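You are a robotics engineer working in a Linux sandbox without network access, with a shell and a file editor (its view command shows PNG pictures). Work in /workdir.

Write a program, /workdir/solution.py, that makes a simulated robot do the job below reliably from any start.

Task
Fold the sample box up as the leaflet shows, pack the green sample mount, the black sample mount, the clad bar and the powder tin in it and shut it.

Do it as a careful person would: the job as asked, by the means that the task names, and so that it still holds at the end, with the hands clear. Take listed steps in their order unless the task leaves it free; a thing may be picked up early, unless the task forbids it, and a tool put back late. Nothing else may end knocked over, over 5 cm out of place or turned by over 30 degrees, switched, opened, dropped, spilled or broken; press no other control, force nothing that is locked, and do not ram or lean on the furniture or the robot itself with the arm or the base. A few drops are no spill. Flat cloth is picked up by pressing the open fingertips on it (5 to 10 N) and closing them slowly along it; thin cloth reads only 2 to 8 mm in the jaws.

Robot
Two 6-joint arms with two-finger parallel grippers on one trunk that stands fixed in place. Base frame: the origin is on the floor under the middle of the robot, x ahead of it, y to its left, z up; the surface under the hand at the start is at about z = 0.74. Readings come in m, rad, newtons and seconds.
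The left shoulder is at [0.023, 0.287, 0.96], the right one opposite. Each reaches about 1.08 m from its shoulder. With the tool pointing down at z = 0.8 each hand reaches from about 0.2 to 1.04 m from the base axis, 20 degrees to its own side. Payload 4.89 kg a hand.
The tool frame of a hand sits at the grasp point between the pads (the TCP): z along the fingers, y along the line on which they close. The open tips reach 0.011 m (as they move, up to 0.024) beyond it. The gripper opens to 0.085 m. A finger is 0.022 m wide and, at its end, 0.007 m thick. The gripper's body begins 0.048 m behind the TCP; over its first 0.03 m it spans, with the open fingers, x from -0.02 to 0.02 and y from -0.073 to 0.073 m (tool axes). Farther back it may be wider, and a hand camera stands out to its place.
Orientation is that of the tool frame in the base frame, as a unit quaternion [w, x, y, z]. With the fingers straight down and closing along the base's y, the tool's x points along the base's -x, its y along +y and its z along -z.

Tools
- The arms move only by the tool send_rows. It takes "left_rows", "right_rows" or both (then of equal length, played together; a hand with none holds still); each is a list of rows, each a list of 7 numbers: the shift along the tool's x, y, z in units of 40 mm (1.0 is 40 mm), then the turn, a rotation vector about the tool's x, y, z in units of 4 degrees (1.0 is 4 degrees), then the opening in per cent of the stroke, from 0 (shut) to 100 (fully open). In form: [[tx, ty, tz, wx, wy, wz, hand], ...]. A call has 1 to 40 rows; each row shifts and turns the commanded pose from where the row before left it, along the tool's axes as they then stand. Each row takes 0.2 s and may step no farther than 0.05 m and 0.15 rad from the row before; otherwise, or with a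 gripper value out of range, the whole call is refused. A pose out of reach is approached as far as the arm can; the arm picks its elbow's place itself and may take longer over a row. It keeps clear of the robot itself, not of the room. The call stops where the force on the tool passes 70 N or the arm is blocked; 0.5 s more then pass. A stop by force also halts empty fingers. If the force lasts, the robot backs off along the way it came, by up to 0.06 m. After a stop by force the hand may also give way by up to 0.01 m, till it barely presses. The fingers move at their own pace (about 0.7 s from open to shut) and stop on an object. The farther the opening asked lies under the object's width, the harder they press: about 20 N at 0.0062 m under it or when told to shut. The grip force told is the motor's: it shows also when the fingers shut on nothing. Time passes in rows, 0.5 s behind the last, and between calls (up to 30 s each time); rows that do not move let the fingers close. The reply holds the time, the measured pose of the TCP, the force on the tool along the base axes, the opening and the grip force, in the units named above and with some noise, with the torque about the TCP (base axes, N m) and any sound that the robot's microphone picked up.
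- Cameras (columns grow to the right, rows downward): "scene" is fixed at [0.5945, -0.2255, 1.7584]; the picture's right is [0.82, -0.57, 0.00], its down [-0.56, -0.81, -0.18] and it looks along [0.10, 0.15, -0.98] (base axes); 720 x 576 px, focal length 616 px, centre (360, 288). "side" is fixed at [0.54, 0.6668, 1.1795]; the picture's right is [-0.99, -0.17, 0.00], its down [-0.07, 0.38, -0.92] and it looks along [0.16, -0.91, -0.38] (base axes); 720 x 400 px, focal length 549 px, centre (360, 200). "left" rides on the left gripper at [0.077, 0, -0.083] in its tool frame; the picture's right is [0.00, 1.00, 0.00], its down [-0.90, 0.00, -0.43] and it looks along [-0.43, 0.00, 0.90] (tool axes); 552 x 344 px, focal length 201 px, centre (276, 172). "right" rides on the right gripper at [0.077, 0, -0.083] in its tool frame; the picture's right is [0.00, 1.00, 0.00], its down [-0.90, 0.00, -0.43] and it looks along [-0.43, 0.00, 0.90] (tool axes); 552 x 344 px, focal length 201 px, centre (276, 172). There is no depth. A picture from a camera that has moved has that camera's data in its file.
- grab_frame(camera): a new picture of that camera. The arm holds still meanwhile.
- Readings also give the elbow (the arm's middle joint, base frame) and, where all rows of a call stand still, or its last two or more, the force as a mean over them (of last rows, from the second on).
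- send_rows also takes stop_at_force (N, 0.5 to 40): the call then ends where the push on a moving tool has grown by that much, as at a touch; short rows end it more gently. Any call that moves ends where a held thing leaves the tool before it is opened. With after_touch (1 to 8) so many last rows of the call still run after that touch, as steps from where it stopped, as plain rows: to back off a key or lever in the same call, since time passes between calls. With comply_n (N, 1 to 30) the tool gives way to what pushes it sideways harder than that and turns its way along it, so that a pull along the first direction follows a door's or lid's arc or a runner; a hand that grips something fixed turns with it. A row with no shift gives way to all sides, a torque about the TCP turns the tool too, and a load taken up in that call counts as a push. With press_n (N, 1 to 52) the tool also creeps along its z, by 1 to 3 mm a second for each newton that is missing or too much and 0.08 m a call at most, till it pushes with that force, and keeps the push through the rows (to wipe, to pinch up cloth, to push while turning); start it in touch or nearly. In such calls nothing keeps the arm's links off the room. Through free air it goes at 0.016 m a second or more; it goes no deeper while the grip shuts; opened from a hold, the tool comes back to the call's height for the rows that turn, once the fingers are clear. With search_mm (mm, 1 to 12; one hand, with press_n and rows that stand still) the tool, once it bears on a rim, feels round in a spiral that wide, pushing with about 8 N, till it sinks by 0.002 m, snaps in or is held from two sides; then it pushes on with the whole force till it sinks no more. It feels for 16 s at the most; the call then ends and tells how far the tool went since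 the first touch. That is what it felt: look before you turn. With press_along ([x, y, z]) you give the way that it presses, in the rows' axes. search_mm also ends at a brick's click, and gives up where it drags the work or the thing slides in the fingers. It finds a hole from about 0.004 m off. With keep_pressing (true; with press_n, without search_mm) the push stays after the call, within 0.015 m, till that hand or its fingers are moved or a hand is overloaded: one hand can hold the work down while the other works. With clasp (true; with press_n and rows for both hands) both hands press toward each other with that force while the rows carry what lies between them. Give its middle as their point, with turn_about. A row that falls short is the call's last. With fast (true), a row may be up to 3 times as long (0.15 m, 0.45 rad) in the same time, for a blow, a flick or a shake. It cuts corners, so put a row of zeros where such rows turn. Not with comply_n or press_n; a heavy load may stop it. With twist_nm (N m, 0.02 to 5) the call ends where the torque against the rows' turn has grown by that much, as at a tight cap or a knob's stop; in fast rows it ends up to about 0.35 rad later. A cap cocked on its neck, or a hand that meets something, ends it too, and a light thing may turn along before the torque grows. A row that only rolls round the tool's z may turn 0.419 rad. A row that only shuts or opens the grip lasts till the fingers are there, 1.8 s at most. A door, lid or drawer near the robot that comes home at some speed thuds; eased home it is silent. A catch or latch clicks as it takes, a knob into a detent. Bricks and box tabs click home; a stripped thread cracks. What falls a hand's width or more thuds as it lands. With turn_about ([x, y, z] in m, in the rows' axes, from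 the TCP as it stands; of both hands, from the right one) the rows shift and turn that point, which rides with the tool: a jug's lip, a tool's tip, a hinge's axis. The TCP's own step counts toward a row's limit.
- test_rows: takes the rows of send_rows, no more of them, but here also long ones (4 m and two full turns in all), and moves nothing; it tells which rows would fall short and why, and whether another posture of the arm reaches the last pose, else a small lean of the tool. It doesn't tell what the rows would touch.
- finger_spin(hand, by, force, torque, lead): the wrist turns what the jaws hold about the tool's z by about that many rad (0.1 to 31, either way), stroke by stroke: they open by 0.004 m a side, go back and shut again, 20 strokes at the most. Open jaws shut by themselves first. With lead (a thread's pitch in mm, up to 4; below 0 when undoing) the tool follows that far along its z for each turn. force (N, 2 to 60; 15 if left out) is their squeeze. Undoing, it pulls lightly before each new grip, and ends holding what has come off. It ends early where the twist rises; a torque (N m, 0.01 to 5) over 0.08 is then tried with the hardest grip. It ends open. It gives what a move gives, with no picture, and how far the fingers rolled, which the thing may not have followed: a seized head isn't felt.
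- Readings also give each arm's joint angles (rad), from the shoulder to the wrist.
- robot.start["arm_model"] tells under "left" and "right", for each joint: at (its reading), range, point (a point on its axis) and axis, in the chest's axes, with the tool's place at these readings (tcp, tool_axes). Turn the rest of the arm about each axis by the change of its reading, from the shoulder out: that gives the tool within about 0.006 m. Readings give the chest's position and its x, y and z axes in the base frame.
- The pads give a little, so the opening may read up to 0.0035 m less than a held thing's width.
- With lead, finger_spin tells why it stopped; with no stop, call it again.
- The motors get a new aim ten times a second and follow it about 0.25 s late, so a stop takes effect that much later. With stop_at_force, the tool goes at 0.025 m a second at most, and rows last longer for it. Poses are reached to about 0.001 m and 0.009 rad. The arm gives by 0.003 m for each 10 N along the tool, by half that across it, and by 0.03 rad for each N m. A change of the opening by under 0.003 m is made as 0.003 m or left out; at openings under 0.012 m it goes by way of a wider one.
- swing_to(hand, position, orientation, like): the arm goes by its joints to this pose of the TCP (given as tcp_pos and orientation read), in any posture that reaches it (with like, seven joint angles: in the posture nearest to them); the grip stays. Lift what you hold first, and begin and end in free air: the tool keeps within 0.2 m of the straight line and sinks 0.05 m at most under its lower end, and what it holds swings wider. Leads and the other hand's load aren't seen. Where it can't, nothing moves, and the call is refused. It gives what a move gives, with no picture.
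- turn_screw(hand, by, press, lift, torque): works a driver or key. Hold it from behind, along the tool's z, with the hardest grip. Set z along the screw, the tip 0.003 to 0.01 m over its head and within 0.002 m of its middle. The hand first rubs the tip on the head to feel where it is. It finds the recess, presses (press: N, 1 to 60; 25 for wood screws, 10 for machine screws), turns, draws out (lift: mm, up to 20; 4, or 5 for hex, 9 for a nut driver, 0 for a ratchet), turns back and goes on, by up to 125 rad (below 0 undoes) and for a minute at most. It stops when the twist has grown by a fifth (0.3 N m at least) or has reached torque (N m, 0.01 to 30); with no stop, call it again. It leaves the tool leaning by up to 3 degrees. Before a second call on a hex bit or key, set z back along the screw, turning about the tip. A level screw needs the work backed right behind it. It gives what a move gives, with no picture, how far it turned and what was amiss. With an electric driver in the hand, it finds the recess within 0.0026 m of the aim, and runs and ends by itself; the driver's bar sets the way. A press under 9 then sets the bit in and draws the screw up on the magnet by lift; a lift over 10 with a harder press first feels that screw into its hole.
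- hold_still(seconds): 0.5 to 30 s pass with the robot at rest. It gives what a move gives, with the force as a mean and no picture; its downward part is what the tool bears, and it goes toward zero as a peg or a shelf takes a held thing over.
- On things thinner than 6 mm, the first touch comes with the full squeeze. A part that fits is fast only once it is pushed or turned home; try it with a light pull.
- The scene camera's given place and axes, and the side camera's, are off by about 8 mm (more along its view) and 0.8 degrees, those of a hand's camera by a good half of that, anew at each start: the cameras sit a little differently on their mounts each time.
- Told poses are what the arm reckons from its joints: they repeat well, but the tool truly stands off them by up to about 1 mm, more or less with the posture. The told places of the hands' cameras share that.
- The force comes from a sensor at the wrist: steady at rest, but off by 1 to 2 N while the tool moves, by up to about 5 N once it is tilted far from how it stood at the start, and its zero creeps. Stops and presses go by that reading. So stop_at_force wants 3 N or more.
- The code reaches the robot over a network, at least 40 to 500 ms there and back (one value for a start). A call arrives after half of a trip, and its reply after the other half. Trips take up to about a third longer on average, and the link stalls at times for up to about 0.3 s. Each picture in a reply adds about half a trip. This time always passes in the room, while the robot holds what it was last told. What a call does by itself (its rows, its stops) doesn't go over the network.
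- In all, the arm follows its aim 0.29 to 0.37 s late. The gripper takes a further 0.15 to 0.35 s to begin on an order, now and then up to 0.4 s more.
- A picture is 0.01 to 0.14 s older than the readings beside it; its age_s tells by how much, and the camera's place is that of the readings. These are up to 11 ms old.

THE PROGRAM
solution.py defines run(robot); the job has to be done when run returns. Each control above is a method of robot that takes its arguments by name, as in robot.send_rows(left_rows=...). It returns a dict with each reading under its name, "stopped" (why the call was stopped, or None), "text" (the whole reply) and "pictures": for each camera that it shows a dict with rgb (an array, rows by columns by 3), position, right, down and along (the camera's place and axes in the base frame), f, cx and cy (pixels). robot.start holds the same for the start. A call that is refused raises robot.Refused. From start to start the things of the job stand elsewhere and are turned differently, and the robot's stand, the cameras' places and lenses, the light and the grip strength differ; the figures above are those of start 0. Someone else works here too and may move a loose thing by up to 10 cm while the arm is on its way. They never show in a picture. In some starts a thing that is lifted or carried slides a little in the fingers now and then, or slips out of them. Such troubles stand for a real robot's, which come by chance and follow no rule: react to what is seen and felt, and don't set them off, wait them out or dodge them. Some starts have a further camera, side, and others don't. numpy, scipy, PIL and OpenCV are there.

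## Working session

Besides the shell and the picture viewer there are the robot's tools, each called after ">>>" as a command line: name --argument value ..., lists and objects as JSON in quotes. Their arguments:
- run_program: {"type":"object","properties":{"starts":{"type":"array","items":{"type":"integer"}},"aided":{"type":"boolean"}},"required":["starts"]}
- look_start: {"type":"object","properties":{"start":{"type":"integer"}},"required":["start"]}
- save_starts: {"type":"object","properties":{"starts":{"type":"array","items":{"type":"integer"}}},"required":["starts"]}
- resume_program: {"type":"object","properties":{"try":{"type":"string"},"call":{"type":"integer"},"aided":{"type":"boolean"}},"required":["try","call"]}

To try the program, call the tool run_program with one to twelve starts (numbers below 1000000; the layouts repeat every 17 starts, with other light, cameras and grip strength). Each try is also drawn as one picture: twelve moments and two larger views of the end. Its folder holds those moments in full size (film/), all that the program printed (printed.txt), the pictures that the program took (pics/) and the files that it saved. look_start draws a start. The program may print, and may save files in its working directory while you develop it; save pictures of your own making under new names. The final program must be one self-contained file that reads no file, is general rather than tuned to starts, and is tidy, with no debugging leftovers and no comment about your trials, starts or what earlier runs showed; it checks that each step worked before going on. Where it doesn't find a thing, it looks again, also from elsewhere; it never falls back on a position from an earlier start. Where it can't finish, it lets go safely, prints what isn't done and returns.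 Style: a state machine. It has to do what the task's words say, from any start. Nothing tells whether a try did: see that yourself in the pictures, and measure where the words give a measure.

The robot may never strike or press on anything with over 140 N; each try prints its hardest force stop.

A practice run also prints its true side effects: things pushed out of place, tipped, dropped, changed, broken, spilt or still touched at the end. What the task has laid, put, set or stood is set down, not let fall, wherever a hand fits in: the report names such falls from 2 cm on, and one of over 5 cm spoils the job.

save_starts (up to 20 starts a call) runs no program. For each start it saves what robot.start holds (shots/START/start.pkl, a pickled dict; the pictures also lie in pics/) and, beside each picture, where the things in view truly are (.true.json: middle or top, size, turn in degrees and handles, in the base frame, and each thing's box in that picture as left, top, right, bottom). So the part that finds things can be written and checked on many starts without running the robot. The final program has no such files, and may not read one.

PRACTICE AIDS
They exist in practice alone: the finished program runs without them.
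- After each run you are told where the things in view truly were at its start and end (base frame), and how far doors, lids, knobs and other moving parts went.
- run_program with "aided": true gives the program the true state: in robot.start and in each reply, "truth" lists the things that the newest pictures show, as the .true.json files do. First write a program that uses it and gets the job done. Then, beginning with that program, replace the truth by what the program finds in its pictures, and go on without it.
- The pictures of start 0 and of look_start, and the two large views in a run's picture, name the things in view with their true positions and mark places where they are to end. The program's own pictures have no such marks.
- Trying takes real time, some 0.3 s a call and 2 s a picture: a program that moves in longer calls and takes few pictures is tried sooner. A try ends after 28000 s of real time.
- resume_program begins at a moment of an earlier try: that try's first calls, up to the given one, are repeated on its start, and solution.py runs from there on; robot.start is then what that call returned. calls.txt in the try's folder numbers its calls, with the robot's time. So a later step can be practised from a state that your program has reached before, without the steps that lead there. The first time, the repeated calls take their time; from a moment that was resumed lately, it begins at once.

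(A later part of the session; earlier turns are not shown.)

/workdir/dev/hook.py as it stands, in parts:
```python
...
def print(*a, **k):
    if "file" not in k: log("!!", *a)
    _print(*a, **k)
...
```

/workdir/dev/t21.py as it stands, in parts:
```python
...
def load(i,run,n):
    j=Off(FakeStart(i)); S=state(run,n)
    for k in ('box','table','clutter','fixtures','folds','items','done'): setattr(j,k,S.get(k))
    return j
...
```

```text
truly, at the start (base frame, m): sample box middle [0.736, -0.228, 0.741], turned -83.0 degrees; green sample mount middle [0.597, 0.034, 0.75], turned 178.0 degrees; sample box inside top [0.738, -0.228, 0.743], turned -83.0 degrees; black sample mount middle [0.647, -0.044, 0.75], turned -179.0 degrees; clad bar middle [0.672, -0.482, 0.749], turned -129.0 degrees; powder tin middle [0.882, -0.448, 0.752], turned 118.0 degrees; outer cone middle [0.78, 0.215, 0.876], turned -90.0 degrees; union nut middle [0.78, 0.215, 0.839], turned -90.0 degrees; sample box right front ear middle [0.652, -0.35, 0.741], turned to 0.0 degrees (shut 90.0, open 0.0); sample box left front ear middle [0.626, -0.129, 0.741], turned to 0.0 degrees (shut 90.0, open 0.0); sample box left side middle [0.723, -0.118, 0.741], turned to 0.0 degrees (shut 90.0, open 0.0); sample box right side middle [0.749, -0.338, 0.741], turned to 0.0 degrees (shut 90.0, open 0.0); sample box inner wall middle [0.596, -0.245, 0.741], turned to 0.0 degrees (shut 90.0, open 0.0); sample box wall top middle [0.618, -0.242, 0.741], turned to 0.0 degrees (shut 90.0, open 0.0); sample box front wall middle [0.641, -0.239, 0.741], turned to -0.0 degrees (shut 90.0, open 0.0); scrap tray middle [0.86, 0.06, 0.752], turned -90.0 degrees
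truly, at the end (base frame, m): sample box middle [0.64, -0.185, 0.741], turned -86.0 degrees; green sample mount middle [0.613, -0.153, 0.753], turned -160.0 degrees; sample box inside top [0.642, -0.185, 0.743], turned -86.0 degrees; black sample mount middle [0.667, -0.15, 0.753], turned -174.0 degrees; clad bar middle [0.674, -0.218, 0.752], turned -86.0 degrees; powder tin middle [0.618, -0.219, 0.755], turned 122.0 degrees; sample box right front ear middle [0.572, -0.258, 0.761], turned to 89.5 degrees (shut 90.0, open 0.0); sample box wall top middle [0.567, -0.19, 0.781], turned to 88.5 degrees (shut 90.0, open 0.0); sample box front wall middle [0.564, -0.19, 0.761], turned to 89.2 degrees (shut 90.0, open 0.0); sample box inner wall middle [0.571, -0.19, 0.761], turned to 90.4 degrees (shut 90.0, open 0.0); sample box lid flap middle [0.577, -0.189, 0.758], turned to 99.0 degrees (shut 90.0, open 0.0); sample box left front ear middle [0.562, -0.123, 0.761], turned to 89.5 degrees (shut 90.0, open 0.0); sample box right side middle [0.647, -0.276, 0.761], turned to 89.3 degrees (shut 90.0, open 0.0); sample box right lid wing middle [0.649, -0.272, 0.762], turned to 87.1 degrees (shut 90.0, open 0.0); sample box lid middle [0.645, -0.185, 0.777], turned to 92.2 degrees (shut 90.0, open 0.0)
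truly, parts that move: sample box right front ear turns from 90 (shut) to 0 (open) degrees: 0 at the start, -44.3 to 152.9 on the way, 89.5 at the end; sample box left front ear turns from 90 (shut) to 0 (open) degrees: 0 at the start, -30.1 to 153.9 on the way, 89.5 at the end; sample box left side turns from 90 (shut) to 0 (open) degrees: 0 at the start, -0.1 to 147 on the way, 89.3 at the end; sample box right side turns from 90 (shut) to 0 (open) degrees: 0 at the start, -0.1 to 150.3 on the way, 89.3 at the end; sample box inner wall turns from 90 (shut) to 0 (open) degrees: 0 at the start, -0.5 to 109.4 on the way, 90.4 at the end; sample box wall top turns from 90 (shut) to 0 (open) degrees: 0 at the start, -0.5 to 98.4 on the way, 88.5 at the end; sample box front wall turns from 90 (shut) to 0 (open) degrees: -0 at the start, -0.1 to 90.7 on the way, 89.2 at the end; sample box back wall turns from 90 (shut) to 0 (open) degrees: -0 at the start, -0.3 to 90.6 on the way, 90.6 at the end
pack green sample mount: the green sample mount is not between the fingers
The box is folded, packed and shut.

start 191: the program ran to its end; ended at 1166 s after 539 calls; force stops 0; side effects: none; picture: runs/066_start191/film.png
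truly, at the start (base frame, m): sample box middle [0.664, -0.212, 0.742], turned 88.0 degrees; green sample mount middle [0.588, 0.11, 0.75], turned 97.0 degrees; sample box inside top [0.663, -0.212, 0.743], turned 88.0 degrees; black sample mount middle [0.634, -0.017, 0.75], turned -150.0 degrees; clad bar middle [0.612, -0.418, 0.749], turned -68.0 degrees; powder tin middle [0.741, -0.423, 0.752], turned -152.0 degrees; outer cone middle [0.63, 0.265, 0.876], turned -90.0 degrees; union nut middle [0.63, 0.265, 0.839], turned -90.0 degrees; sample box left lid wing middle [0.472, -0.308, 0.741], turned to 0.0 degrees (shut 90.0, open 0.0); sample box left back ear middle [0.566, -0.32, 0.742], turned to 0.0 degrees (shut 90.0, open 0.0); sample box left side middle [0.661, -0.323, 0.742], turned to -0.0 degrees (shut 90.0, open 0.0); scrap tray middle [0.71, 0.11, 0.752], turned -90.0 degrees; sample box lid middle [0.477, -0.207, 0.741], turned to 0.1 degrees (shut 90.0, open 0.0); sample box back wall middle [0.568, -0.209, 0.742], turned to -0.1 degrees (shut 90.0, open 0.0); sample box lid flap middle [0.39, -0.204, 0.741], turned to -0.0 degrees (shut 90.0, open 0.0); sample box right back ear middle [0.572, -0.098, 0.742], turned to 0.0 degrees (shut 90.0, open 0.0)
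truly, at the end (base frame, m): sample box middle [0.516, -0.138, 0.741], turned -89.0 degrees; green sample mount middle [0.488, -0.106, 0.753], turned 99.0 degrees; sample box inside top [0.518, -0.138, 0.743], turned -89.0 degrees; black sample mount middle [0.544, -0.104, 0.753], turned -148.0 degrees; clad bar middle [0.548, -0.169, 0.752], turned -88.0 degrees; powder tin middle [0.494, -0.172, 0.755], turned -150.0 degrees; sample box right front ear middle [0.444, -0.207, 0.761], turned to 89.5 degrees (shut 90.0, open 0.0); sample box wall top middle [0.442, -0.14, 0.78], turned to 89.3 degrees (shut 90.0, open 0.0); sample box right side middle [0.518, -0.229, 0.761], turned to 89.4 degrees (shut 90.0, open 0.0); sample box right lid wing middle [0.521, -0.225, 0.763], turned to 87.1 degrees (shut 90.0, open 0.0); sample box front wall middle [0.439, -0.14, 0.761], turned to 89.2 degrees (shut 90.0, open 0.0); sample box inner wall middle [0.446, -0.139, 0.761], turned to 89.6 degrees (shut 90.0, open 0.0); outer cone middle [0.63, 0.265, 0.876], turned -90.0 degrees; sample box lid flap middle [0.452, -0.139, 0.76], turned to 97.2 degrees (shut 90.0, open 0.0); union nut middle [0.63, 0.265, 0.839], turned -90.0 degrees; burnt lens middle [0.6, 0.405, 0.748], turned -90.0 degrees
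truly, parts that move: sample box left lid wing turns from 90 (shut) to 0 (open) degrees: 0 at the start, 0 to 123.5 on the way, 87.1 at the end; sample box left back ear turns from 90 (shut) to 0 (open) degrees: 0 at the start, -49.8 to 153.7 on the way, 90 at the end; sample box left side turns from 90 (shut) to 0 (open) degrees: -0 at the start, -0.1 to 151.8 on the way, 89.7 at the end; sample box lid turns from 90 (shut) to 0 (open) degrees: 0.1 at the start, -0.2 to 91.7 on the way, 91.7 at the end; sample box back wall turns from 90 (shut) to 0 (open) degrees: -0.1 at the start, -0.3 to 88 on the way, 88 at the end; sample box lid flap turns from 90 (shut) to 0 (open) degrees: -0 at the start, -0 to 163.9 on the way, 97.2 at the end; sample box right back ear turns from 90 (shut) to 0 (open) degrees: 0 at the start, -44 to 150.9 on the way, 90 at the end; sample box right lid wing turns from 90 (shut) to 0 (open) degrees: 0 at the start, 0 to 123.9 on the way, 87.1 at the end
The box is folded, packed and shut.

start 202: the program ran to its end; ended at 1132 s after 531 calls; force stops 0; side effects: none; picture: runs/066_start202/film.png
truly, at the start (base frame, m): sample box middle [0.731, -0.256, 0.741], turned -82.0 degrees; green sample mount middle [0.647, -0.032, 0.75], turned 92.0 degrees; sample box inside top [0.733, -0.256, 0.743], turned -82.0 degrees; black sample mount middle [0.864, -0.048, 0.75], turned -61.0 degrees; clad bar middle [0.974, -0.405, 0.749], turned -41.0 degrees; powder tin middle [0.588, -0.436, 0.752], turned 143.0 degrees; sample box right front ear middle [0.649, -0.379, 0.741], turned to 0.0 degrees (shut 90.0, open 0.0); sample box right side middle [0.746, -0.367, 0.741], turned to 0.0 degrees (shut 90.0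, open 0.0); sample box inner wall middle [0.591, -0.275, 0.741], turned to 0.0 degrees (shut 90.0, open 0.0); sample box wall top middle [0.613, -0.272, 0.741], turned to 0.0 degrees (shut 90.0, open 0.0); sample box front wall middle [0.636, -0.269, 0.741], turned to -0.0 degrees (shut 90.0, open 0.0); sample box right back ear middle [0.84, -0.354, 0.741], turned to 0.0 degrees (shut 90.0, open 0.0); outer cone middle [0.78, 0.265, 0.876], turned -90.0 degrees; union nut middle [0.78, 0.265, 0.839], turned -90.0 degrees; sample box left front ear middle [0.62, -0.159, 0.741], turned to 0.0 degrees (shut 90.0, open 0.0); sample box back wall middle [0.826, -0.244, 0.741], turned to -0.0 degrees (shut 90.0, open 0.0)
truly, at the end (base frame, m): sample box middle [0.64, -0.153, 0.741], turned -85.0 degrees; green sample mount middle [0.612, -0.122, 0.753], turned 97.0 degrees; sample box inside top [0.642, -0.153, 0.743], turned -85.0 degrees; black sample mount middle [0.666, -0.118, 0.753], turned -56.0 degrees; clad bar middle [0.674, -0.183, 0.752], turned -85.0 degrees; powder tin middle [0.62, -0.187, 0.755], turned 148.0 degrees; sample box right front ear middle [0.573, -0.226, 0.761], turned to 89.5 degrees (shut 90.0, open 0.0); sample box wall top middle [0.567, -0.159, 0.78], turned to 90.4 degrees (shut 90.0, open 0.0); sample box front wall middle [0.564, -0.16, 0.761], turned to 89.2 degrees (shut 90.0, open 0.0); sample box inner wall middle [0.571, -0.159, 0.761], turned to 88.5 degrees (shut 90.0, open 0.0); sample box lid flap middle [0.578, -0.158, 0.759], turned to 100.9 degrees (shut 90.0, open 0.0); sample box right side middle [0.648, -0.244, 0.761], turned to 89.5 degrees (shut 90.0, open 0.0); sample box right lid wing middle [0.651, -0.24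, 0.763], turned to 87.1 degrees (shut 90.0, open 0.0); sample box left front ear middle [0.562, -0.092, 0.761], turned to 89.5 degrees (shut 90.0, open 0.0)
truly, parts that move: sample box right front ear turns from 90 (shut) to 0 (open) degrees: 0 at the start, -41.5 to 152.5 on the way, 89.5 at the end; sample box right side turns from 90 (shut) to 0 (open) degrees: 0 at the start, -0.1 to 149.6 on the way, 89.5 at the end; sample box inner wall turns from 90 (shut) to 0 (open) degrees: 0 at the start, -0.1 to 109.3 on the way, 88.5 at the end; sample box wall top turns from 90 (shut) to 0 (open) degrees: 0 at the start, -0.4 to 98 on the way, 90.4 at the end; sample box front wall turns from 90 (shut) to 0 (open) degrees: -0 at the start, -0 to 90.7 on the way, 89.2 at the end; sample box right back ear turns from 90 (shut) to 0 (open) degrees: 0 at the start, -41.4 to 153.3 on the way, 90 at the end; sample box left front ear turns from 90 (shut) to 0 (open) degrees: 0 at the start, -30 to 159.5 on the way, 89.5 at the end; sample box back wall turns from 90 (shut) to 0 (open) degrees: -0 at the start, -0.3 to 90.6 on the way, 90.6 at the end
The box is folded, packed and shut.

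start 213: the program ran to its end; ended at 1280 s after 483 calls; force stops 0; side effects: none; picture: runs/066_start213/film.png
truly, at the start (base frame, m): sample box middle [0.664, -0.183, 0.741], turned -120.0 degrees; green sample mount middle [0.681, 0.134, 0.75], turned 155.0 degrees; sample box inside top [0.665, -0.184, 0.743], turned -120.0 degrees; black sample mount middle [0.72, 0.017, 0.75], turned 121.0 degrees; clad bar middle [0.636, -0.487, 0.749], turned 34.0 degrees; powder tin middle [0.598, -0.375, 0.752], turned 55.0 degrees; sample box right front ear middle [0.524, -0.231, 0.741], turned to 0.0 degrees (shut 90.0, open 0.0); sample box right side middle [0.609, -0.28, 0.741], turned to 0.0 degrees (shut 90.0, open 0.0); sample box right back ear middle [0.692, -0.327, 0.741], turned to 0.0 degrees (shut 90.0, open 0.0); outer cone middle [0.73, 0.315, 0.876], turned -90.0 degrees; sample box front wall middle [0.58, -0.136, 0.741], turned to -0.0 degrees (shut 90.0, open 0.0); sample box wall top middle [0.56, -0.124, 0.741], turned to 0.0 degrees (shut 90.0, open 0.0); sample box left front ear middle [0.634, -0.039, 0.741], turned to 0.0 degrees (shut 90.0, open 0.0); union nut middle [0.73, 0.315, 0.839], turned -90.0 degrees; sample box inner wall middle [0.541, -0.113, 0.741], turned to 0.0 degrees (shut 90.0, open 0.0); sample box right lid wing middle [0.779, -0.365, 0.741], turned to 0.0 degrees (shut 90.0, open 0.0)
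truly, at the end (base frame, m): sample box middle [0.595, -0.141, 0.741], turned -88.0 degrees; green sample mount middle [0.57, -0.108, 0.753], turned 157.0 degrees; sample box inside top [0.597, -0.141, 0.743], turned -88.0 degrees; black sample mount middle [0.625, -0.108, 0.753], turned 126.0 degrees; clad bar middle [0.629, -0.178, 0.752], turned 92.0 degrees; powder tin middle [0.572, -0.174, 0.755], turned 57.0 degrees; sample box right front ear middle [0.524, -0.211, 0.761], turned to 89.5 degrees (shut 90.0, open 0.0); sample box wall top middle [0.522, -0.143, 0.781], turned to 88.6 degrees (shut 90.0, open 0.0); sample box front wall middle [0.518, -0.144, 0.761], turned to 89.2 degrees (shut 90.0, open 0.0); sample box inner wall middle [0.525, -0.143, 0.761], turned to 90.4 degrees (shut 90.0, open 0.0); sample box lid flap middle [0.532, -0.143, 0.759], turned to 100.6 degrees (shut 90.0, open 0.0); sample box right side middle [0.598, -0.232, 0.761], turned to 89.5 degrees (shut 90.0, open 0.0); sample box right lid wing middle [0.601, -0.228, 0.763], turned to 87.1 degrees (shut 90.0, open 0.0); sample box left front ear middle [0.519, -0.076, 0.761], turned to 89.5 degrees (shut 90.0, open 0.0); sample box lid middle [0.6, -0.141, 0.777], turned to 91.8 degrees (shut 90.0, open 0.0); outer cone middle [0.73, 0.315, 0.876], turned -90.0 degrees
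truly, parts that move: sample box right front ear turns from 90 (shut) to 0 (open) degrees: 0 at the start, -47.3 to 154.9 on the way, 89.5 at the end; sample box right side turns from 90 (shut) to 0 (open) degrees: 0 at the start, -0.1 to 151.1 on the way, 89.5 at the end; sample box right back ear turns from 90 (shut) to 0 (open) degrees: 0 at the start, -47.2 to 156.1 on the way, 91.2 at the end; sample box front wall turns from 90 (shut) to 0 (open) degrees: -0 at the start, -0 to 90.8 on the way, 89.2 at the end; sample box wall top turns from 90 (shut) to 0 (open) degrees: 0 at the start, -0.5 to 98.9 on the way, 88.6 at the end; sample box left front ear turns from 90 (shut) to 0 (open) degrees: 0 at the start, -42.3 to 156.7 on the way, 89.5 at the end; sample box inner wall turns from 90 (shut) to 0 (open) degrees: 0 at the start, -0.4 to 109.4 on the way, 90.4 at the end; sample box right lid wing turns from 90 (shut) to 0 (open) degrees: 0 at the start, 0 to 123.5 on the way, 87.1 at the end
pack black sample mount: the black sample mount slipped out of the fingers
The box is folded, packed and shut.

start 216: the program ran to its end; ended at 1067 s after 444 calls; force stops 0; side effects: none; picture: runs/066_start216/film.png
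truly, at the start (base frame, m): sample box middle [0.562, -0.19, 0.741], turned -65.0 degrees; green sample mount middle [0.535, 0.058, 0.75], turned -35.0 degrees; sample box inside top [0.563, -0.189, 0.743], turned -65.0 degrees; black sample mount middle [0.605, 0.087, 0.75], turned -111.0 degrees; clad bar middle [0.659, -0.488, 0.749], turned -155.0 degrees; powder tin middle [0.581, -0.407, 0.752], turned 88.0 degrees; sample box left back ear middle [0.601, -0.049, 0.741], turned to 0.0 degrees (shut 90.0, open 0.0); sample box left side middle [0.514, -0.089, 0.741], turned to 0.0 degrees (shut 90.0, open 0.0); outer cone middle [0.63, 0.265, 0.876], turned -90.0 degrees; sample box left lid wing middle [0.69, -0.017, 0.741], turned to 0.0 degrees (shut 90.0, open 0.0); union nut middle [0.63, 0.265, 0.839], turned -90.0 degrees; sample box right front ear middle [0.521, -0.332, 0.741], turned to 0.0 degrees (shut 90.0, open 0.0); scrap tray middle [0.71, 0.11, 0.752], turned -90.0 degrees; sample box back wall middle [0.649, -0.149, 0.741], turned to -0.0 degrees (shut 90.0, open 0.0); sample box left front ear middle [0.426, -0.131, 0.741], turned to 0.0 degrees (shut 90.0, open 0.0); sample box lid middle [0.731, -0.11, 0.741], turned to 0.0 degrees (shut 90.0, open 0.0)
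truly, at the end (base frame, m): sample box middle [0.515, -0.146, 0.741], turned -84.0 degrees; green sample mount middle [0.486, -0.115, 0.753], turned -29.0 degrees; sample box inside top [0.517, -0.146, 0.743], turned -84.0 degrees; black sample mount middle [0.541, -0.111, 0.753], turned -104.0 degrees; clad bar middle [0.549, -0.178, 0.752], turned -84.0 degrees; powder tin middle [0.494, -0.181, 0.755], turned 94.0 degrees; sample box right front ear middle [0.449, -0.221, 0.761], turned to 89.5 degrees (shut 90.0, open 0.0); sample box wall top middle [0.442, -0.154, 0.78], turned to 90.5 degrees (shut 90.0, open 0.0); sample box front wall middle [0.439, -0.155, 0.761], turned to 89.2 degrees (shut 90.0, open 0.0); sample box inner wall middle [0.446, -0.154, 0.761], turned to 88.5 degrees (shut 90.0, open 0.0); sample box right side middle [0.525, -0.237, 0.761], turned to 89.5 degrees (shut 90.0, open 0.0); sample box right lid wing middle [0.527, -0.233, 0.762], turned to 87.1 degrees (shut 90.0, open 0.0); sample box lid flap middle [0.452, -0.153, 0.759], turned to 99.8 degrees (shut 90.0, open 0.0); outer cone middle [0.63, 0.265, 0.876], turned -90.0 degrees; union nut middle [0.63, 0.265, 0.839], turned -90.0 degrees; burnt lens middle [0.6, 0.405, 0.748], turned -90.0 degrees
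truly, parts that move: sample box left back ear turns from 90 (shut) to 0 (open) degrees: 0 at the start, -38.1 to 156.3 on the way, 91 at the end; sample box left side turns from 90 (shut) to 0 (open) degrees: 0 at the start, -0.1 to 148.8 on the way, 89.4 at the end; sample box left lid wing turns from 90 (shut) to 0 (open) degrees: 0 at the start, 0 to 123.2 on the way, 87.1 at the end; sample box right front ear turns from 90 (shut) to 0 (open) degrees: 0 at the start, -42.9 to 150.4 on the way, 89.5 at the end; sample box back wall turns from 90 (shut) to 0 (open) degrees: -0 at the start, -0.3 to 89.4 on the way, 89.4 at the end; sample box left front ear turns from 90 (shut) to 0 (open) degrees: 0 at the start, -38.2 to 155.9 on the way, 89.5 at the end; sample box lid turns from 90 (shut) to 0 (open) degrees: 0 at the start, -0.3 to 92.1 on the way, 92.1 at the end; sample box inner wall turns from 90 (shut) to 0 (open) degrees: 0 at the start, -0.1 to 108.7 on the way, 88.5 at the end
The box is folded, packed and shut.

start 218: the program ran to its end; ended at 1082 s after 465 calls; force stops 0; side effects: none; picture: runs/066_start218/film.png
truly, at the start (base frame, m): sample box middle [0.666, -0.234, 0.741], turned -119.0 degrees; green sample mount middle [0.661, 0.084, 0.75], turned 90.0 degrees; sample box inside top [0.667, -0.235, 0.743], turned -119.0 degrees; black sample mount middle [0.604, -0.013, 0.75], turned 51.0 degrees; clad bar middle [0.574, -0.554, 0.749], turned -12.0 degrees; powder tin middle [0.663, -0.428, 0.752], turned -103.0 degrees; sample box right side middle [0.611, -0.331, 0.741], turned to 0.0 degrees (shut 90.0, open 0.0); sample box right front ear middle [0.527, -0.283, 0.741], turned to 0.0 degrees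 (shut 90.0, open 0.0); sample box right back ear middle [0.695, -0.378, 0.741], turned to 0.0 degrees (shut 90.0, open 0.0); sample box left front ear middle [0.635, -0.09, 0.741], turned to 0.0 degrees (shut 90.0, open 0.0); sample box inner wall middle [0.542, -0.165, 0.741], turned to 0.0 degrees (shut 90.0, open 0.0); sample box wall top middle [0.562, -0.176, 0.741], turned to 0.0 degrees (shut 90.0, open 0.0); sample box front wall middle [0.582, -0.187, 0.741], turned to -0.0 degrees (shut 90.0, open 0.0); outer cone middle [0.68, 0.265, 0.876], turned -90.0 degrees; sample box left side middle [0.72, -0.137, 0.741], turned to 0.0 degrees (shut 90.0, open 0.0); union nut middle [0.68, 0.265, 0.839], turned -90.0 degrees
truly, at the end (base frame, m): sample box middle [0.566, -0.141, 0.741], turned -83.0 degrees; green sample mount middle [0.535, -0.11, 0.753], turned 97.0 degrees; sample box inside top [0.568, -0.141, 0.743], turned -83.0 degrees; black sample mount middle [0.59, -0.104, 0.753], turned 59.0 degrees; clad bar middle [0.6, -0.171, 0.752], turned -83.0 degrees; powder tin middle [0.547, -0.176, 0.755], turned -95.0 degrees; sample box right front ear middle [0.501, -0.217, 0.761], turned to 89.5 degrees (shut 90.0, open 0.0); sample box wall top middle [0.493, -0.15, 0.78], turned to 91.4 degrees (shut 90.0, open 0.0); sample box front wall middle [0.49, -0.15, 0.761], turned to 89.2 degrees (shut 90.0, open 0.0); sample box inner wall middle [0.497, -0.149, 0.761], turned to 87.5 degrees (shut 90.0, open 0.0); sample box lid flap middle [0.503, -0.148, 0.758], turned to 99.9 degrees (shut 90.0, open 0.0); sample box right side middle [0.577, -0.232, 0.761], turned to 89.6 degrees (shut 90.0, open 0.0); sample box right lid wing middle [0.58, -0.228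, 0.762], turned to 87.1 degrees (shut 90.0, open 0.0); outer cone middle [0.68, 0.265, 0.876], turned -90.0 degrees; sample box left front ear middle [0.485, -0.083, 0.761], turned to 89.5 degrees (shut 90.0, open 0.0); union nut middle [0.68, 0.265, 0.839], turned -90.0 degrees
truly, parts that move: sample box right side turns from 90 (shut) to 0 (open) degrees: 0 at the start, -0.1 to 151.1 on the way, 89.6 at the end; sample box right front ear turns from 90 (shut) to 0 (open) degrees: 0 at the start, -47.3 to 143.4 on the way, 89.5 at the end; sample box right back ear turns from 90 (shut) to 0 (open) degrees: 0 at the start, -47.2 to 154.6 on the way, 90.1 at the end; sample box left front ear turns from 90 (shut) to 0 (open) degrees: 0 at the start, -42.1 to 153.8 on the way, 89.5 at the end; sample box inner wall turns from 90 (shut) to 0 (open) degrees: 0 at the start, -0.6 to 108.8 on the way, 87.5 at the end; sample box wall top turns from 90 (shut) to 0 (open) degrees: 0 at the start, -0.4 to 98.4 on the way, 91.4 at the end; sample box front wall turns from 90 (shut) to 0 (open) degrees: -0 at the start, -0 to 90.7 on the way, 89.2 at the end; sample box left side turns from 90 (shut) to 0 (open) degrees: 0 at the start, -0.1 to 149.8 on the way, 89.4 at the end
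The box is folded, packed and shut.
```

```bash
cd /workdir && md5sum solution.py && wc -l solution.py && ls runs | tail -15 && ls runs/066_start185 && ls runs/066_start185/pics | tail -8
```

```text
cd1a05db2a2c04fbe1b57c2028691a2a  solution.py
1952 solution.py
065_start179
065_start180
065_start181
066_start182
066_start183
066_start184
066_start185
066_start186
066_start189
066_start190
066_start191
066_start202
066_start213
066_start216
066_start218
calls.txt
film
film.png
pics
printed.txt
solution.py
573_scene.json
573_scene.png
599_left.json
599_left.png
600_right.json
600_right.png
601_scene.json
601_scene.png
```

```bash
cd /workdir && cat > dev/montage66.py <<'EOF'
import glob, os
from PIL import Image, ImageDraw
runs = sorted(glob.glob('runs/066_start*'))
print(runs)
for r in runs:
    print(r, sorted(os.listdir(r+'/film')))
    break
for r in runs:
    p = sorted(glob.glob(r+'/pics/*_scene.png'))
    print(r, [os.path.basename(x) for x in p[-5:]])
EOF
python3 dev/montage66.py; cat runs/066_start185/printed.txt | head -80; grep -n -i "stop" runs/066_start185/calls.txt | grep -v stop_at | head
```

```text
['runs/066_start182', 'runs/066_start183', 'runs/066_start184', 'runs/066_start185', 'runs/066_start186', 'runs/066_start189', 'runs/066_start190', 'runs/066_start191', 'runs/066_start202', 'runs/066_start213', 'runs/066_start216', 'runs/066_start218']
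runs/066_start182 ['00_0s.png', '01_65s.png', '02_135s.png', '03_236s.png', '04_375s.png', '05_462s.png', '06_549s.png', '07_662s.png', '08_792s.png', '09_899s.png', '10_916s.png', '11_997s.png']
runs/066_start182 ['422_scene.png', '440_scene.png', '442_scene.png', '446_scene.png', '474_scene.png']
runs/066_start183 ['469_scene.png', '485_scene.png', '487_scene.png', '491_scene.png', '519_scene.png']
runs/066_start184 ['501_scene.png', '517_scene.png', '519_scene.png', '523_scene.png', '552_scene.png']
runs/066_start185 ['549_scene.png', '566_scene.png', '568_scene.png', '573_scene.png', '601_scene.png']
runs/066_start186 ['440_scene.png', '457_scene.png', '459_scene.png', '463_scene.png', '491_scene.png']
runs/066_start189 ['497_scene.png', '514_scene.png', '516_scene.png', '521_scene.png', '549_scene.png']
runs/066_start190 ['514_scene.png', '532_scene.png', '534_scene.png', '538_scene.png', '566_scene.png']
runs/066_start191 ['517_scene.png', '533_scene.png', '535_scene.png', '539_scene.png', '568_scene.png']
runs/066_start202 ['510_scene.png', '527_scene.png', '529_scene.png', '533_scene.png', '562_scene.png']
runs/066_start213 ['465_scene.png', '482_scene.png', '484_scene.png', '488_scene.png', '517_scene.png']
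runs/066_start216 ['422_scene.png', '441_scene.png', '443_scene.png', '447_scene.png', '475_scene.png']
runs/066_start218 ['445_scene.png', '462_scene.png', '465_scene.png', '469_scene.png', '497_scene.png']
turn_ears left: stopped in row 17 (right hand): the force on the tool passed its limit at 70 N (the readings are from after the stop); the commanded pose is now the measured one
pack green sample mount: the green sample mount is not between the fingers
The box is folded, packed and shut.
```

View /workdir/runs/066_start185/film.png

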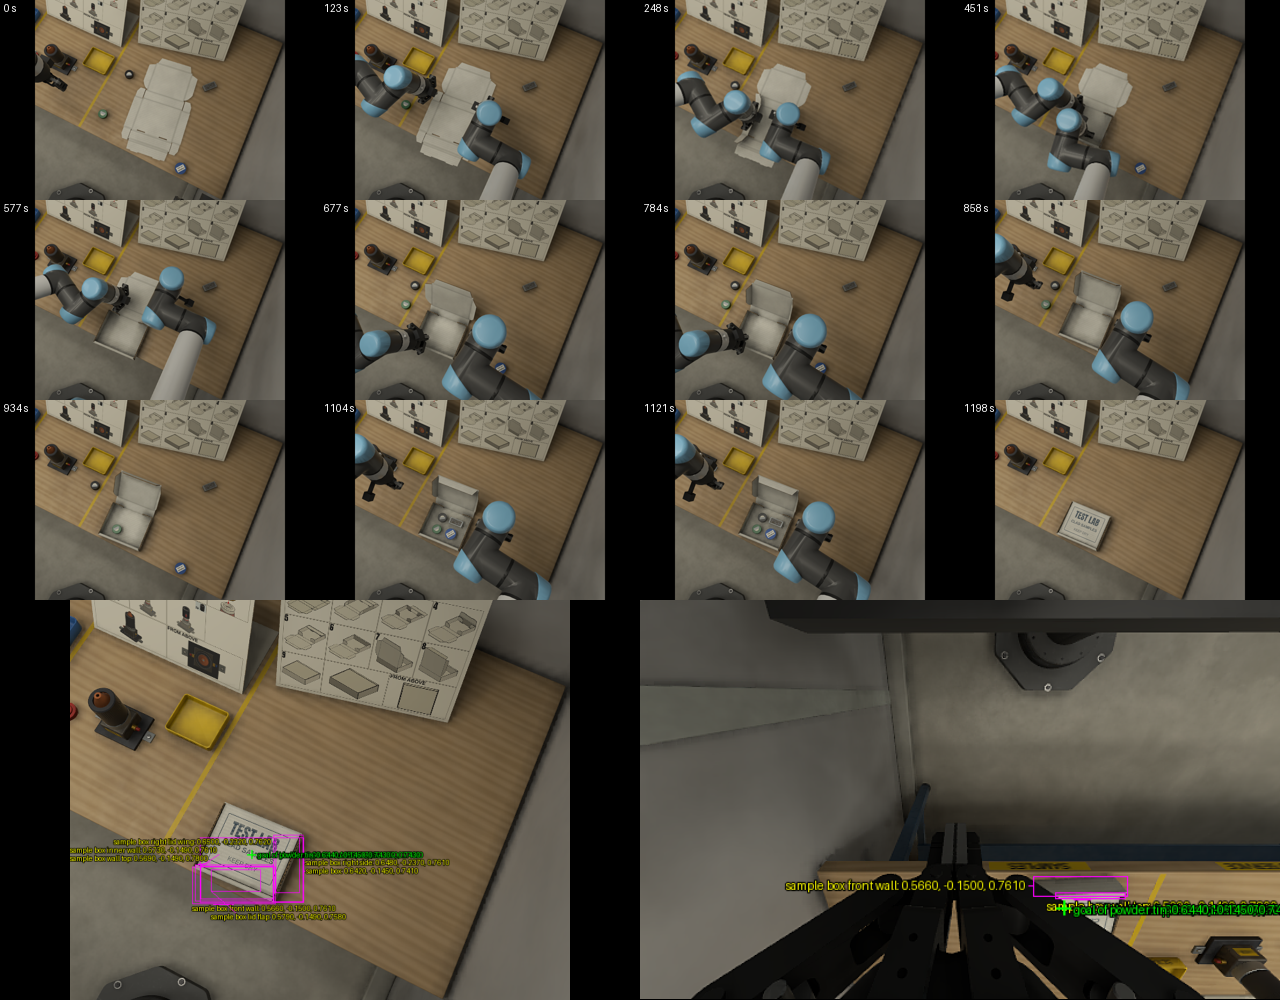

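```bash
cd /workdir && cat > dev/montage66.py <<'EOF'
import glob, os, json
import numpy as np
from PIL import Image, ImageDraw
runs = sorted(glob.glob('runs/066_start*'))
W=200
out = Image.new('RGB',(6*W*1+0, 4*W),(0,0,0))
out = Image.new('RGB',(6*240, 4*240),(0,0,0))
import cv2
for k,r in enumerate(runs):
    p = sorted(glob.glob(r+'/pics/*_scene.png'))
    last = Image.open(p[-1]).convert('RGB')
    pre = Image.open(p[-2]).convert('RGB')
    pre3 = Image.open(p[-3]).convert('RGB')
    a = np.asarray(last).astype(float); b=np.asarray(Image.open(p[0]).convert('RGB')).astype(float)
    # locate box: project around base (0.63,-0.15) - use the json
    j = json.load(open(p[-1].replace('.png','.json')))
    pos=np.array(j['position']); R=np.array([j['right'],j['down'],j['along']])
    hsv = cv2.cvtColor(np.asarray(last), cv2.COLOR_RGB2HSV)
    d = np.abs(a-np.asarray(pre3).astype(float)).sum(2)
    q=R@(np.array([0.66,-0.14,0.77])-pos)
    u=j['cx']+j['f']*q[0]/q[2]; v=j['cy']+j['f']*q[1]/q[2]
    box=(int(u-130),int(v-130),int(u+130),int(v+130))
    col=k%6; row=(k//6)*2
    for i,im in enumerate((pre3,last)):
        c=im.crop(box).resize((240,240),Image.LANCZOS)
        ImageDraw.Draw(c).text((3,3),r.split('start')[1],fill=(255,255,0))
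        out.paste(c,(col*240,(row+i)*240))
out.save('dev/o.png')
EOF
python3 dev/montage66.py
```

```text
(no output)
```

View /workdir/dev/o.png

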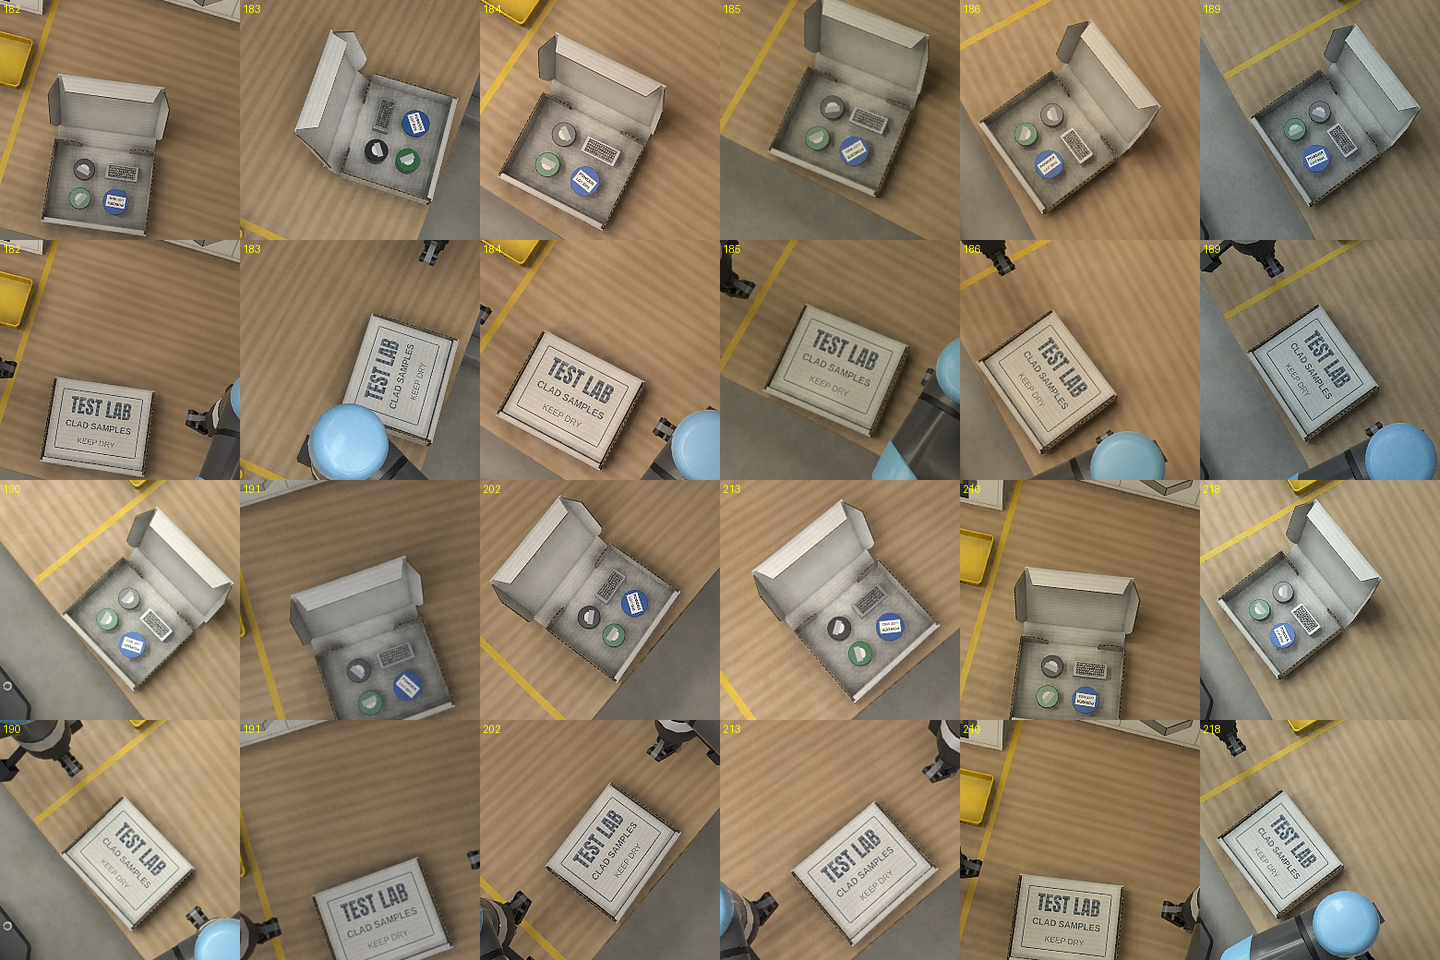

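```bash
cd /workdir && grep -n -i "70 N\|limit\|stopped" runs/066_start185/calls.txt | head; sed -n 1,5p runs/066_start185/calls.txt | cut -c1-250; echo ...; cmp solution.py runs/066_start185/solution.py && echo same; python3 -m py_compile solution.py && echo compiles; grep -n -i -E "open\(|pickle|truth|\.save|imwrite|np\.load|start ?[0-9]|trial|earlier run|debug" solution.py; grep -n "^import\|^from" solution.py; grep -n "def turn_ears" -A60 solution.py | head -110
```

```text
1 3.5 s send_rows
2 3.6 s grab_frame
3 8.7 s send_rows
4 8.8 s grab_frame
5 12.8 s send_rows
...
same
compiles
471:        total, trial = 0.0, {**folds, name: angle}
473:            expected = expected_edges(view, place, trial)
474:            misses = edge_misses([find_edges(expected, 3)], place, trial)
7:import re
8:from collections import Counter, namedtuple
9:from functools import cached_property
10:from itertools import product
12:import cv2
13:import numpy as np
14:from scipy.spatial.transform import Rotation
1493:    def turn_ears(self, hand):
1494-        """Swings the two ears of one side in across the box, then sets the side upright again."""
1495-        s, hands = SIDE[hand], self.hands
1496-        axes, side, before = down(90 * s), hand + " side", dict(self.folds)
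1497-
1498-        def at(end, angle, gap=0.0, z=20.0, step=10.0):
1499-            along, across = vec(end * cos(angle), -s * sin(angle), 0), vec(end * sin(angle), s * cos(angle), 0)
1500-            off = CARD / 2 + gap + 7 * abs(across[0]) + 11 * abs(across[1])
1501-            return self.at(vec(73 * end, 91.5 * s, z) + 33 * along + off * across, axes, step=step)
1502-
1503-        self.hold(HOLD_FLOOR[OTHER[hand]])
1504-        self.hover(hand, self.at((0, 120 * s, 70), axes))
1505-        self.expect(dict.fromkeys([side, *ears(hand)], 90.0))
1506-        for ear, end in zip(ears(hand), (1, -1)):
1507-            if before[ear] < 68:
1508-                start = np.clip(before[ear] - 26, -60, -35) if before[ear] < 40 else before[ear] - 30
1509-                hands.move(hand, at(end, start, 12, 65, 40))
1510-                hands.lower(**{hand: at(end, start, 12)})
1511-                hands.move(hand, *[at(end, angle) for angle in np.linspace(start + 5, 157, 14)])
1512-                hands.wait(5)
1513-                hands.move(hand, *[at(end, angle, step=15) for angle in (130, 100, 70)], at(end, 70, z=65, step=20))
1514-        hands.move(hand, *[self.at((0, y * s, z), axes, 0, BACK_EDGE, step) for y, z, step in (
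1515-            (107.5, 65, 40), (107.5, 30, 15), (89.3, 31.5, 4), (107.5, 30, 10), (107.5, 65, 20))])
1516-        self.hover(hand, self.at((0, 110 * s, 80), axes))
1517-        if min(self.folds[name] for name in [side, *ears(hand)]) >= 68:
1518-            self.done.add(hand)
1519-
1520-    def roll_front(self):
1521-        """Lifts the front strip, which overhangs the table, and rolls it over the ears."""
1522-        hands, axes, hinge = self.hands, down(180), vec(-76.5, 0, 0)
1523-
1524-        def at(x, z, step):
1525-            return self.at(hinge + vec(x + 76.5, 0, z), axes, 0, BACK_EDGE, step)
1526-
1527-        self.hold(HOLD_FLOOR["left"])
1528-        self.hover("right", at(-166, 70, 40))
1529-        flat = self.folds["front wall"] < 8
1530-        self.expect(ROLLED)
1531-        hands.move("right", at(-166, 30, 20))
1532-        hands.lower(right=at(-166, -6, 5))
1533-        if flat:
1534-            hinge -= X * self.feel_edge("right", BACK_EDGE, -X, hinge - 83 * X)
1535-        lift = [at(-76.5 - 79 * cos(a), 79 * sin(a) - max(6, 1 + a / 10), 3.5) for a in range(0, 101, 10)]
1536-        roll = [at(x, z, 5) for x, z in ((-52, 65), (-42, 59), (-34, 53), (-30, 46), (-28, 40), (-28, 34),
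1537-                                         (-28, 28), (-30, 22), (-32, 17), (-32, 11))]
1538-        hands.move("right", *lift, *roll)
1539-        hands.wait(5)
1540-        hands.move("right", at(-24, 45, 10), at(-50, 70, 10), at(-100, 90, 10))
1541-        self.hover("right", at(-100, 100, 40))
1542-
1543-    def straddle(self, front, back, step=4.0, y=0.0):
1544-        """The right hand across a fold, its two fingertips at these x and z."""
1545-        span, (x, z) = vec(*back) - front, (vec(*back) + front) / 2
1546-        return self.at((x, y, z), down(-90, bearing(span), 180), np.linalg.norm(span), step=step)
1547-
1548-    def swing_inner_wall(self):
1549-        """Pinches the inner wall toward the front wall, lifting it until its tabs scrape past the floor."""
1550-        hands, at = self.hands, self.straddle
1551-
1552-        def follow(*tips):
1553-            for outer, inner in tips:
```

```bash
cd /workdir && for d in runs/065_start* runs/066_start*; do echo "== $d: $(cat $d/printed.txt | cut -c1-150 | tr '\n' '|')"; done
```

```text
== runs/065_start170: The box is folded, packed and shut.|
== runs/065_start171: pack clad bar: the clad bar slipped out of the fingers|The box is folded, packed and shut.|
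== runs/065_start172: The box is folded, packed and shut.|
== runs/065_start173: The box is folded, packed and shut.|
== runs/065_start174: The box is folded, packed and shut.|
== runs/065_start175: The box is folded, packed and shut.|
== runs/065_start176: The box is folded, packed and shut.|
== runs/065_start177: The box is folded, packed and shut.|
== runs/065_start178: The box is folded, packed and shut.|
== runs/065_start179: The box is folded, packed and shut.|
== runs/065_start180: pack powder tin: the powder tin slipped out of the fingers|The box is folded, packed and shut.|
== runs/065_start181: The box is folded, packed and shut.|
== runs/066_start182: The box is folded, packed and shut.|
== runs/066_start183: pack powder tin: the powder tin slipped out of the fingers|The box is folded, packed and shut.|
== runs/066_start184: pack powder tin: the powder tin is not between the fingers|pack powder tin: the powder tin slipped out of the fingers|The box is folded, packed and shut.|
== runs/066_start185: turn_ears left: stopped in row 17 (right hand): the force on the tool passed its limit at 70 N (the readings are from after the stop); the commanded p|pack green sample mount: the green sample mount is not between the fingers|The box is folded, packed and shut.|
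== runs/066_start186: The box is folded, packed and shut.|
== runs/066_start189: The box is folded, packed and shut.|
== runs/066_start190: pack green sample mount: the green sample mount is not between the fingers|The box is folded, packed and shut.|
== runs/066_start191: The box is folded, packed and shut.|
== runs/066_start202: The box is folded, packed and shut.|
== runs/066_start213: pack black sample mount: the black sample mount slipped out of the fingers|The box is folded, packed and shut.|
== runs/066_start216: The box is folded, packed and shut.|
== runs/066_start218: The box is folded, packed and shut.|
```

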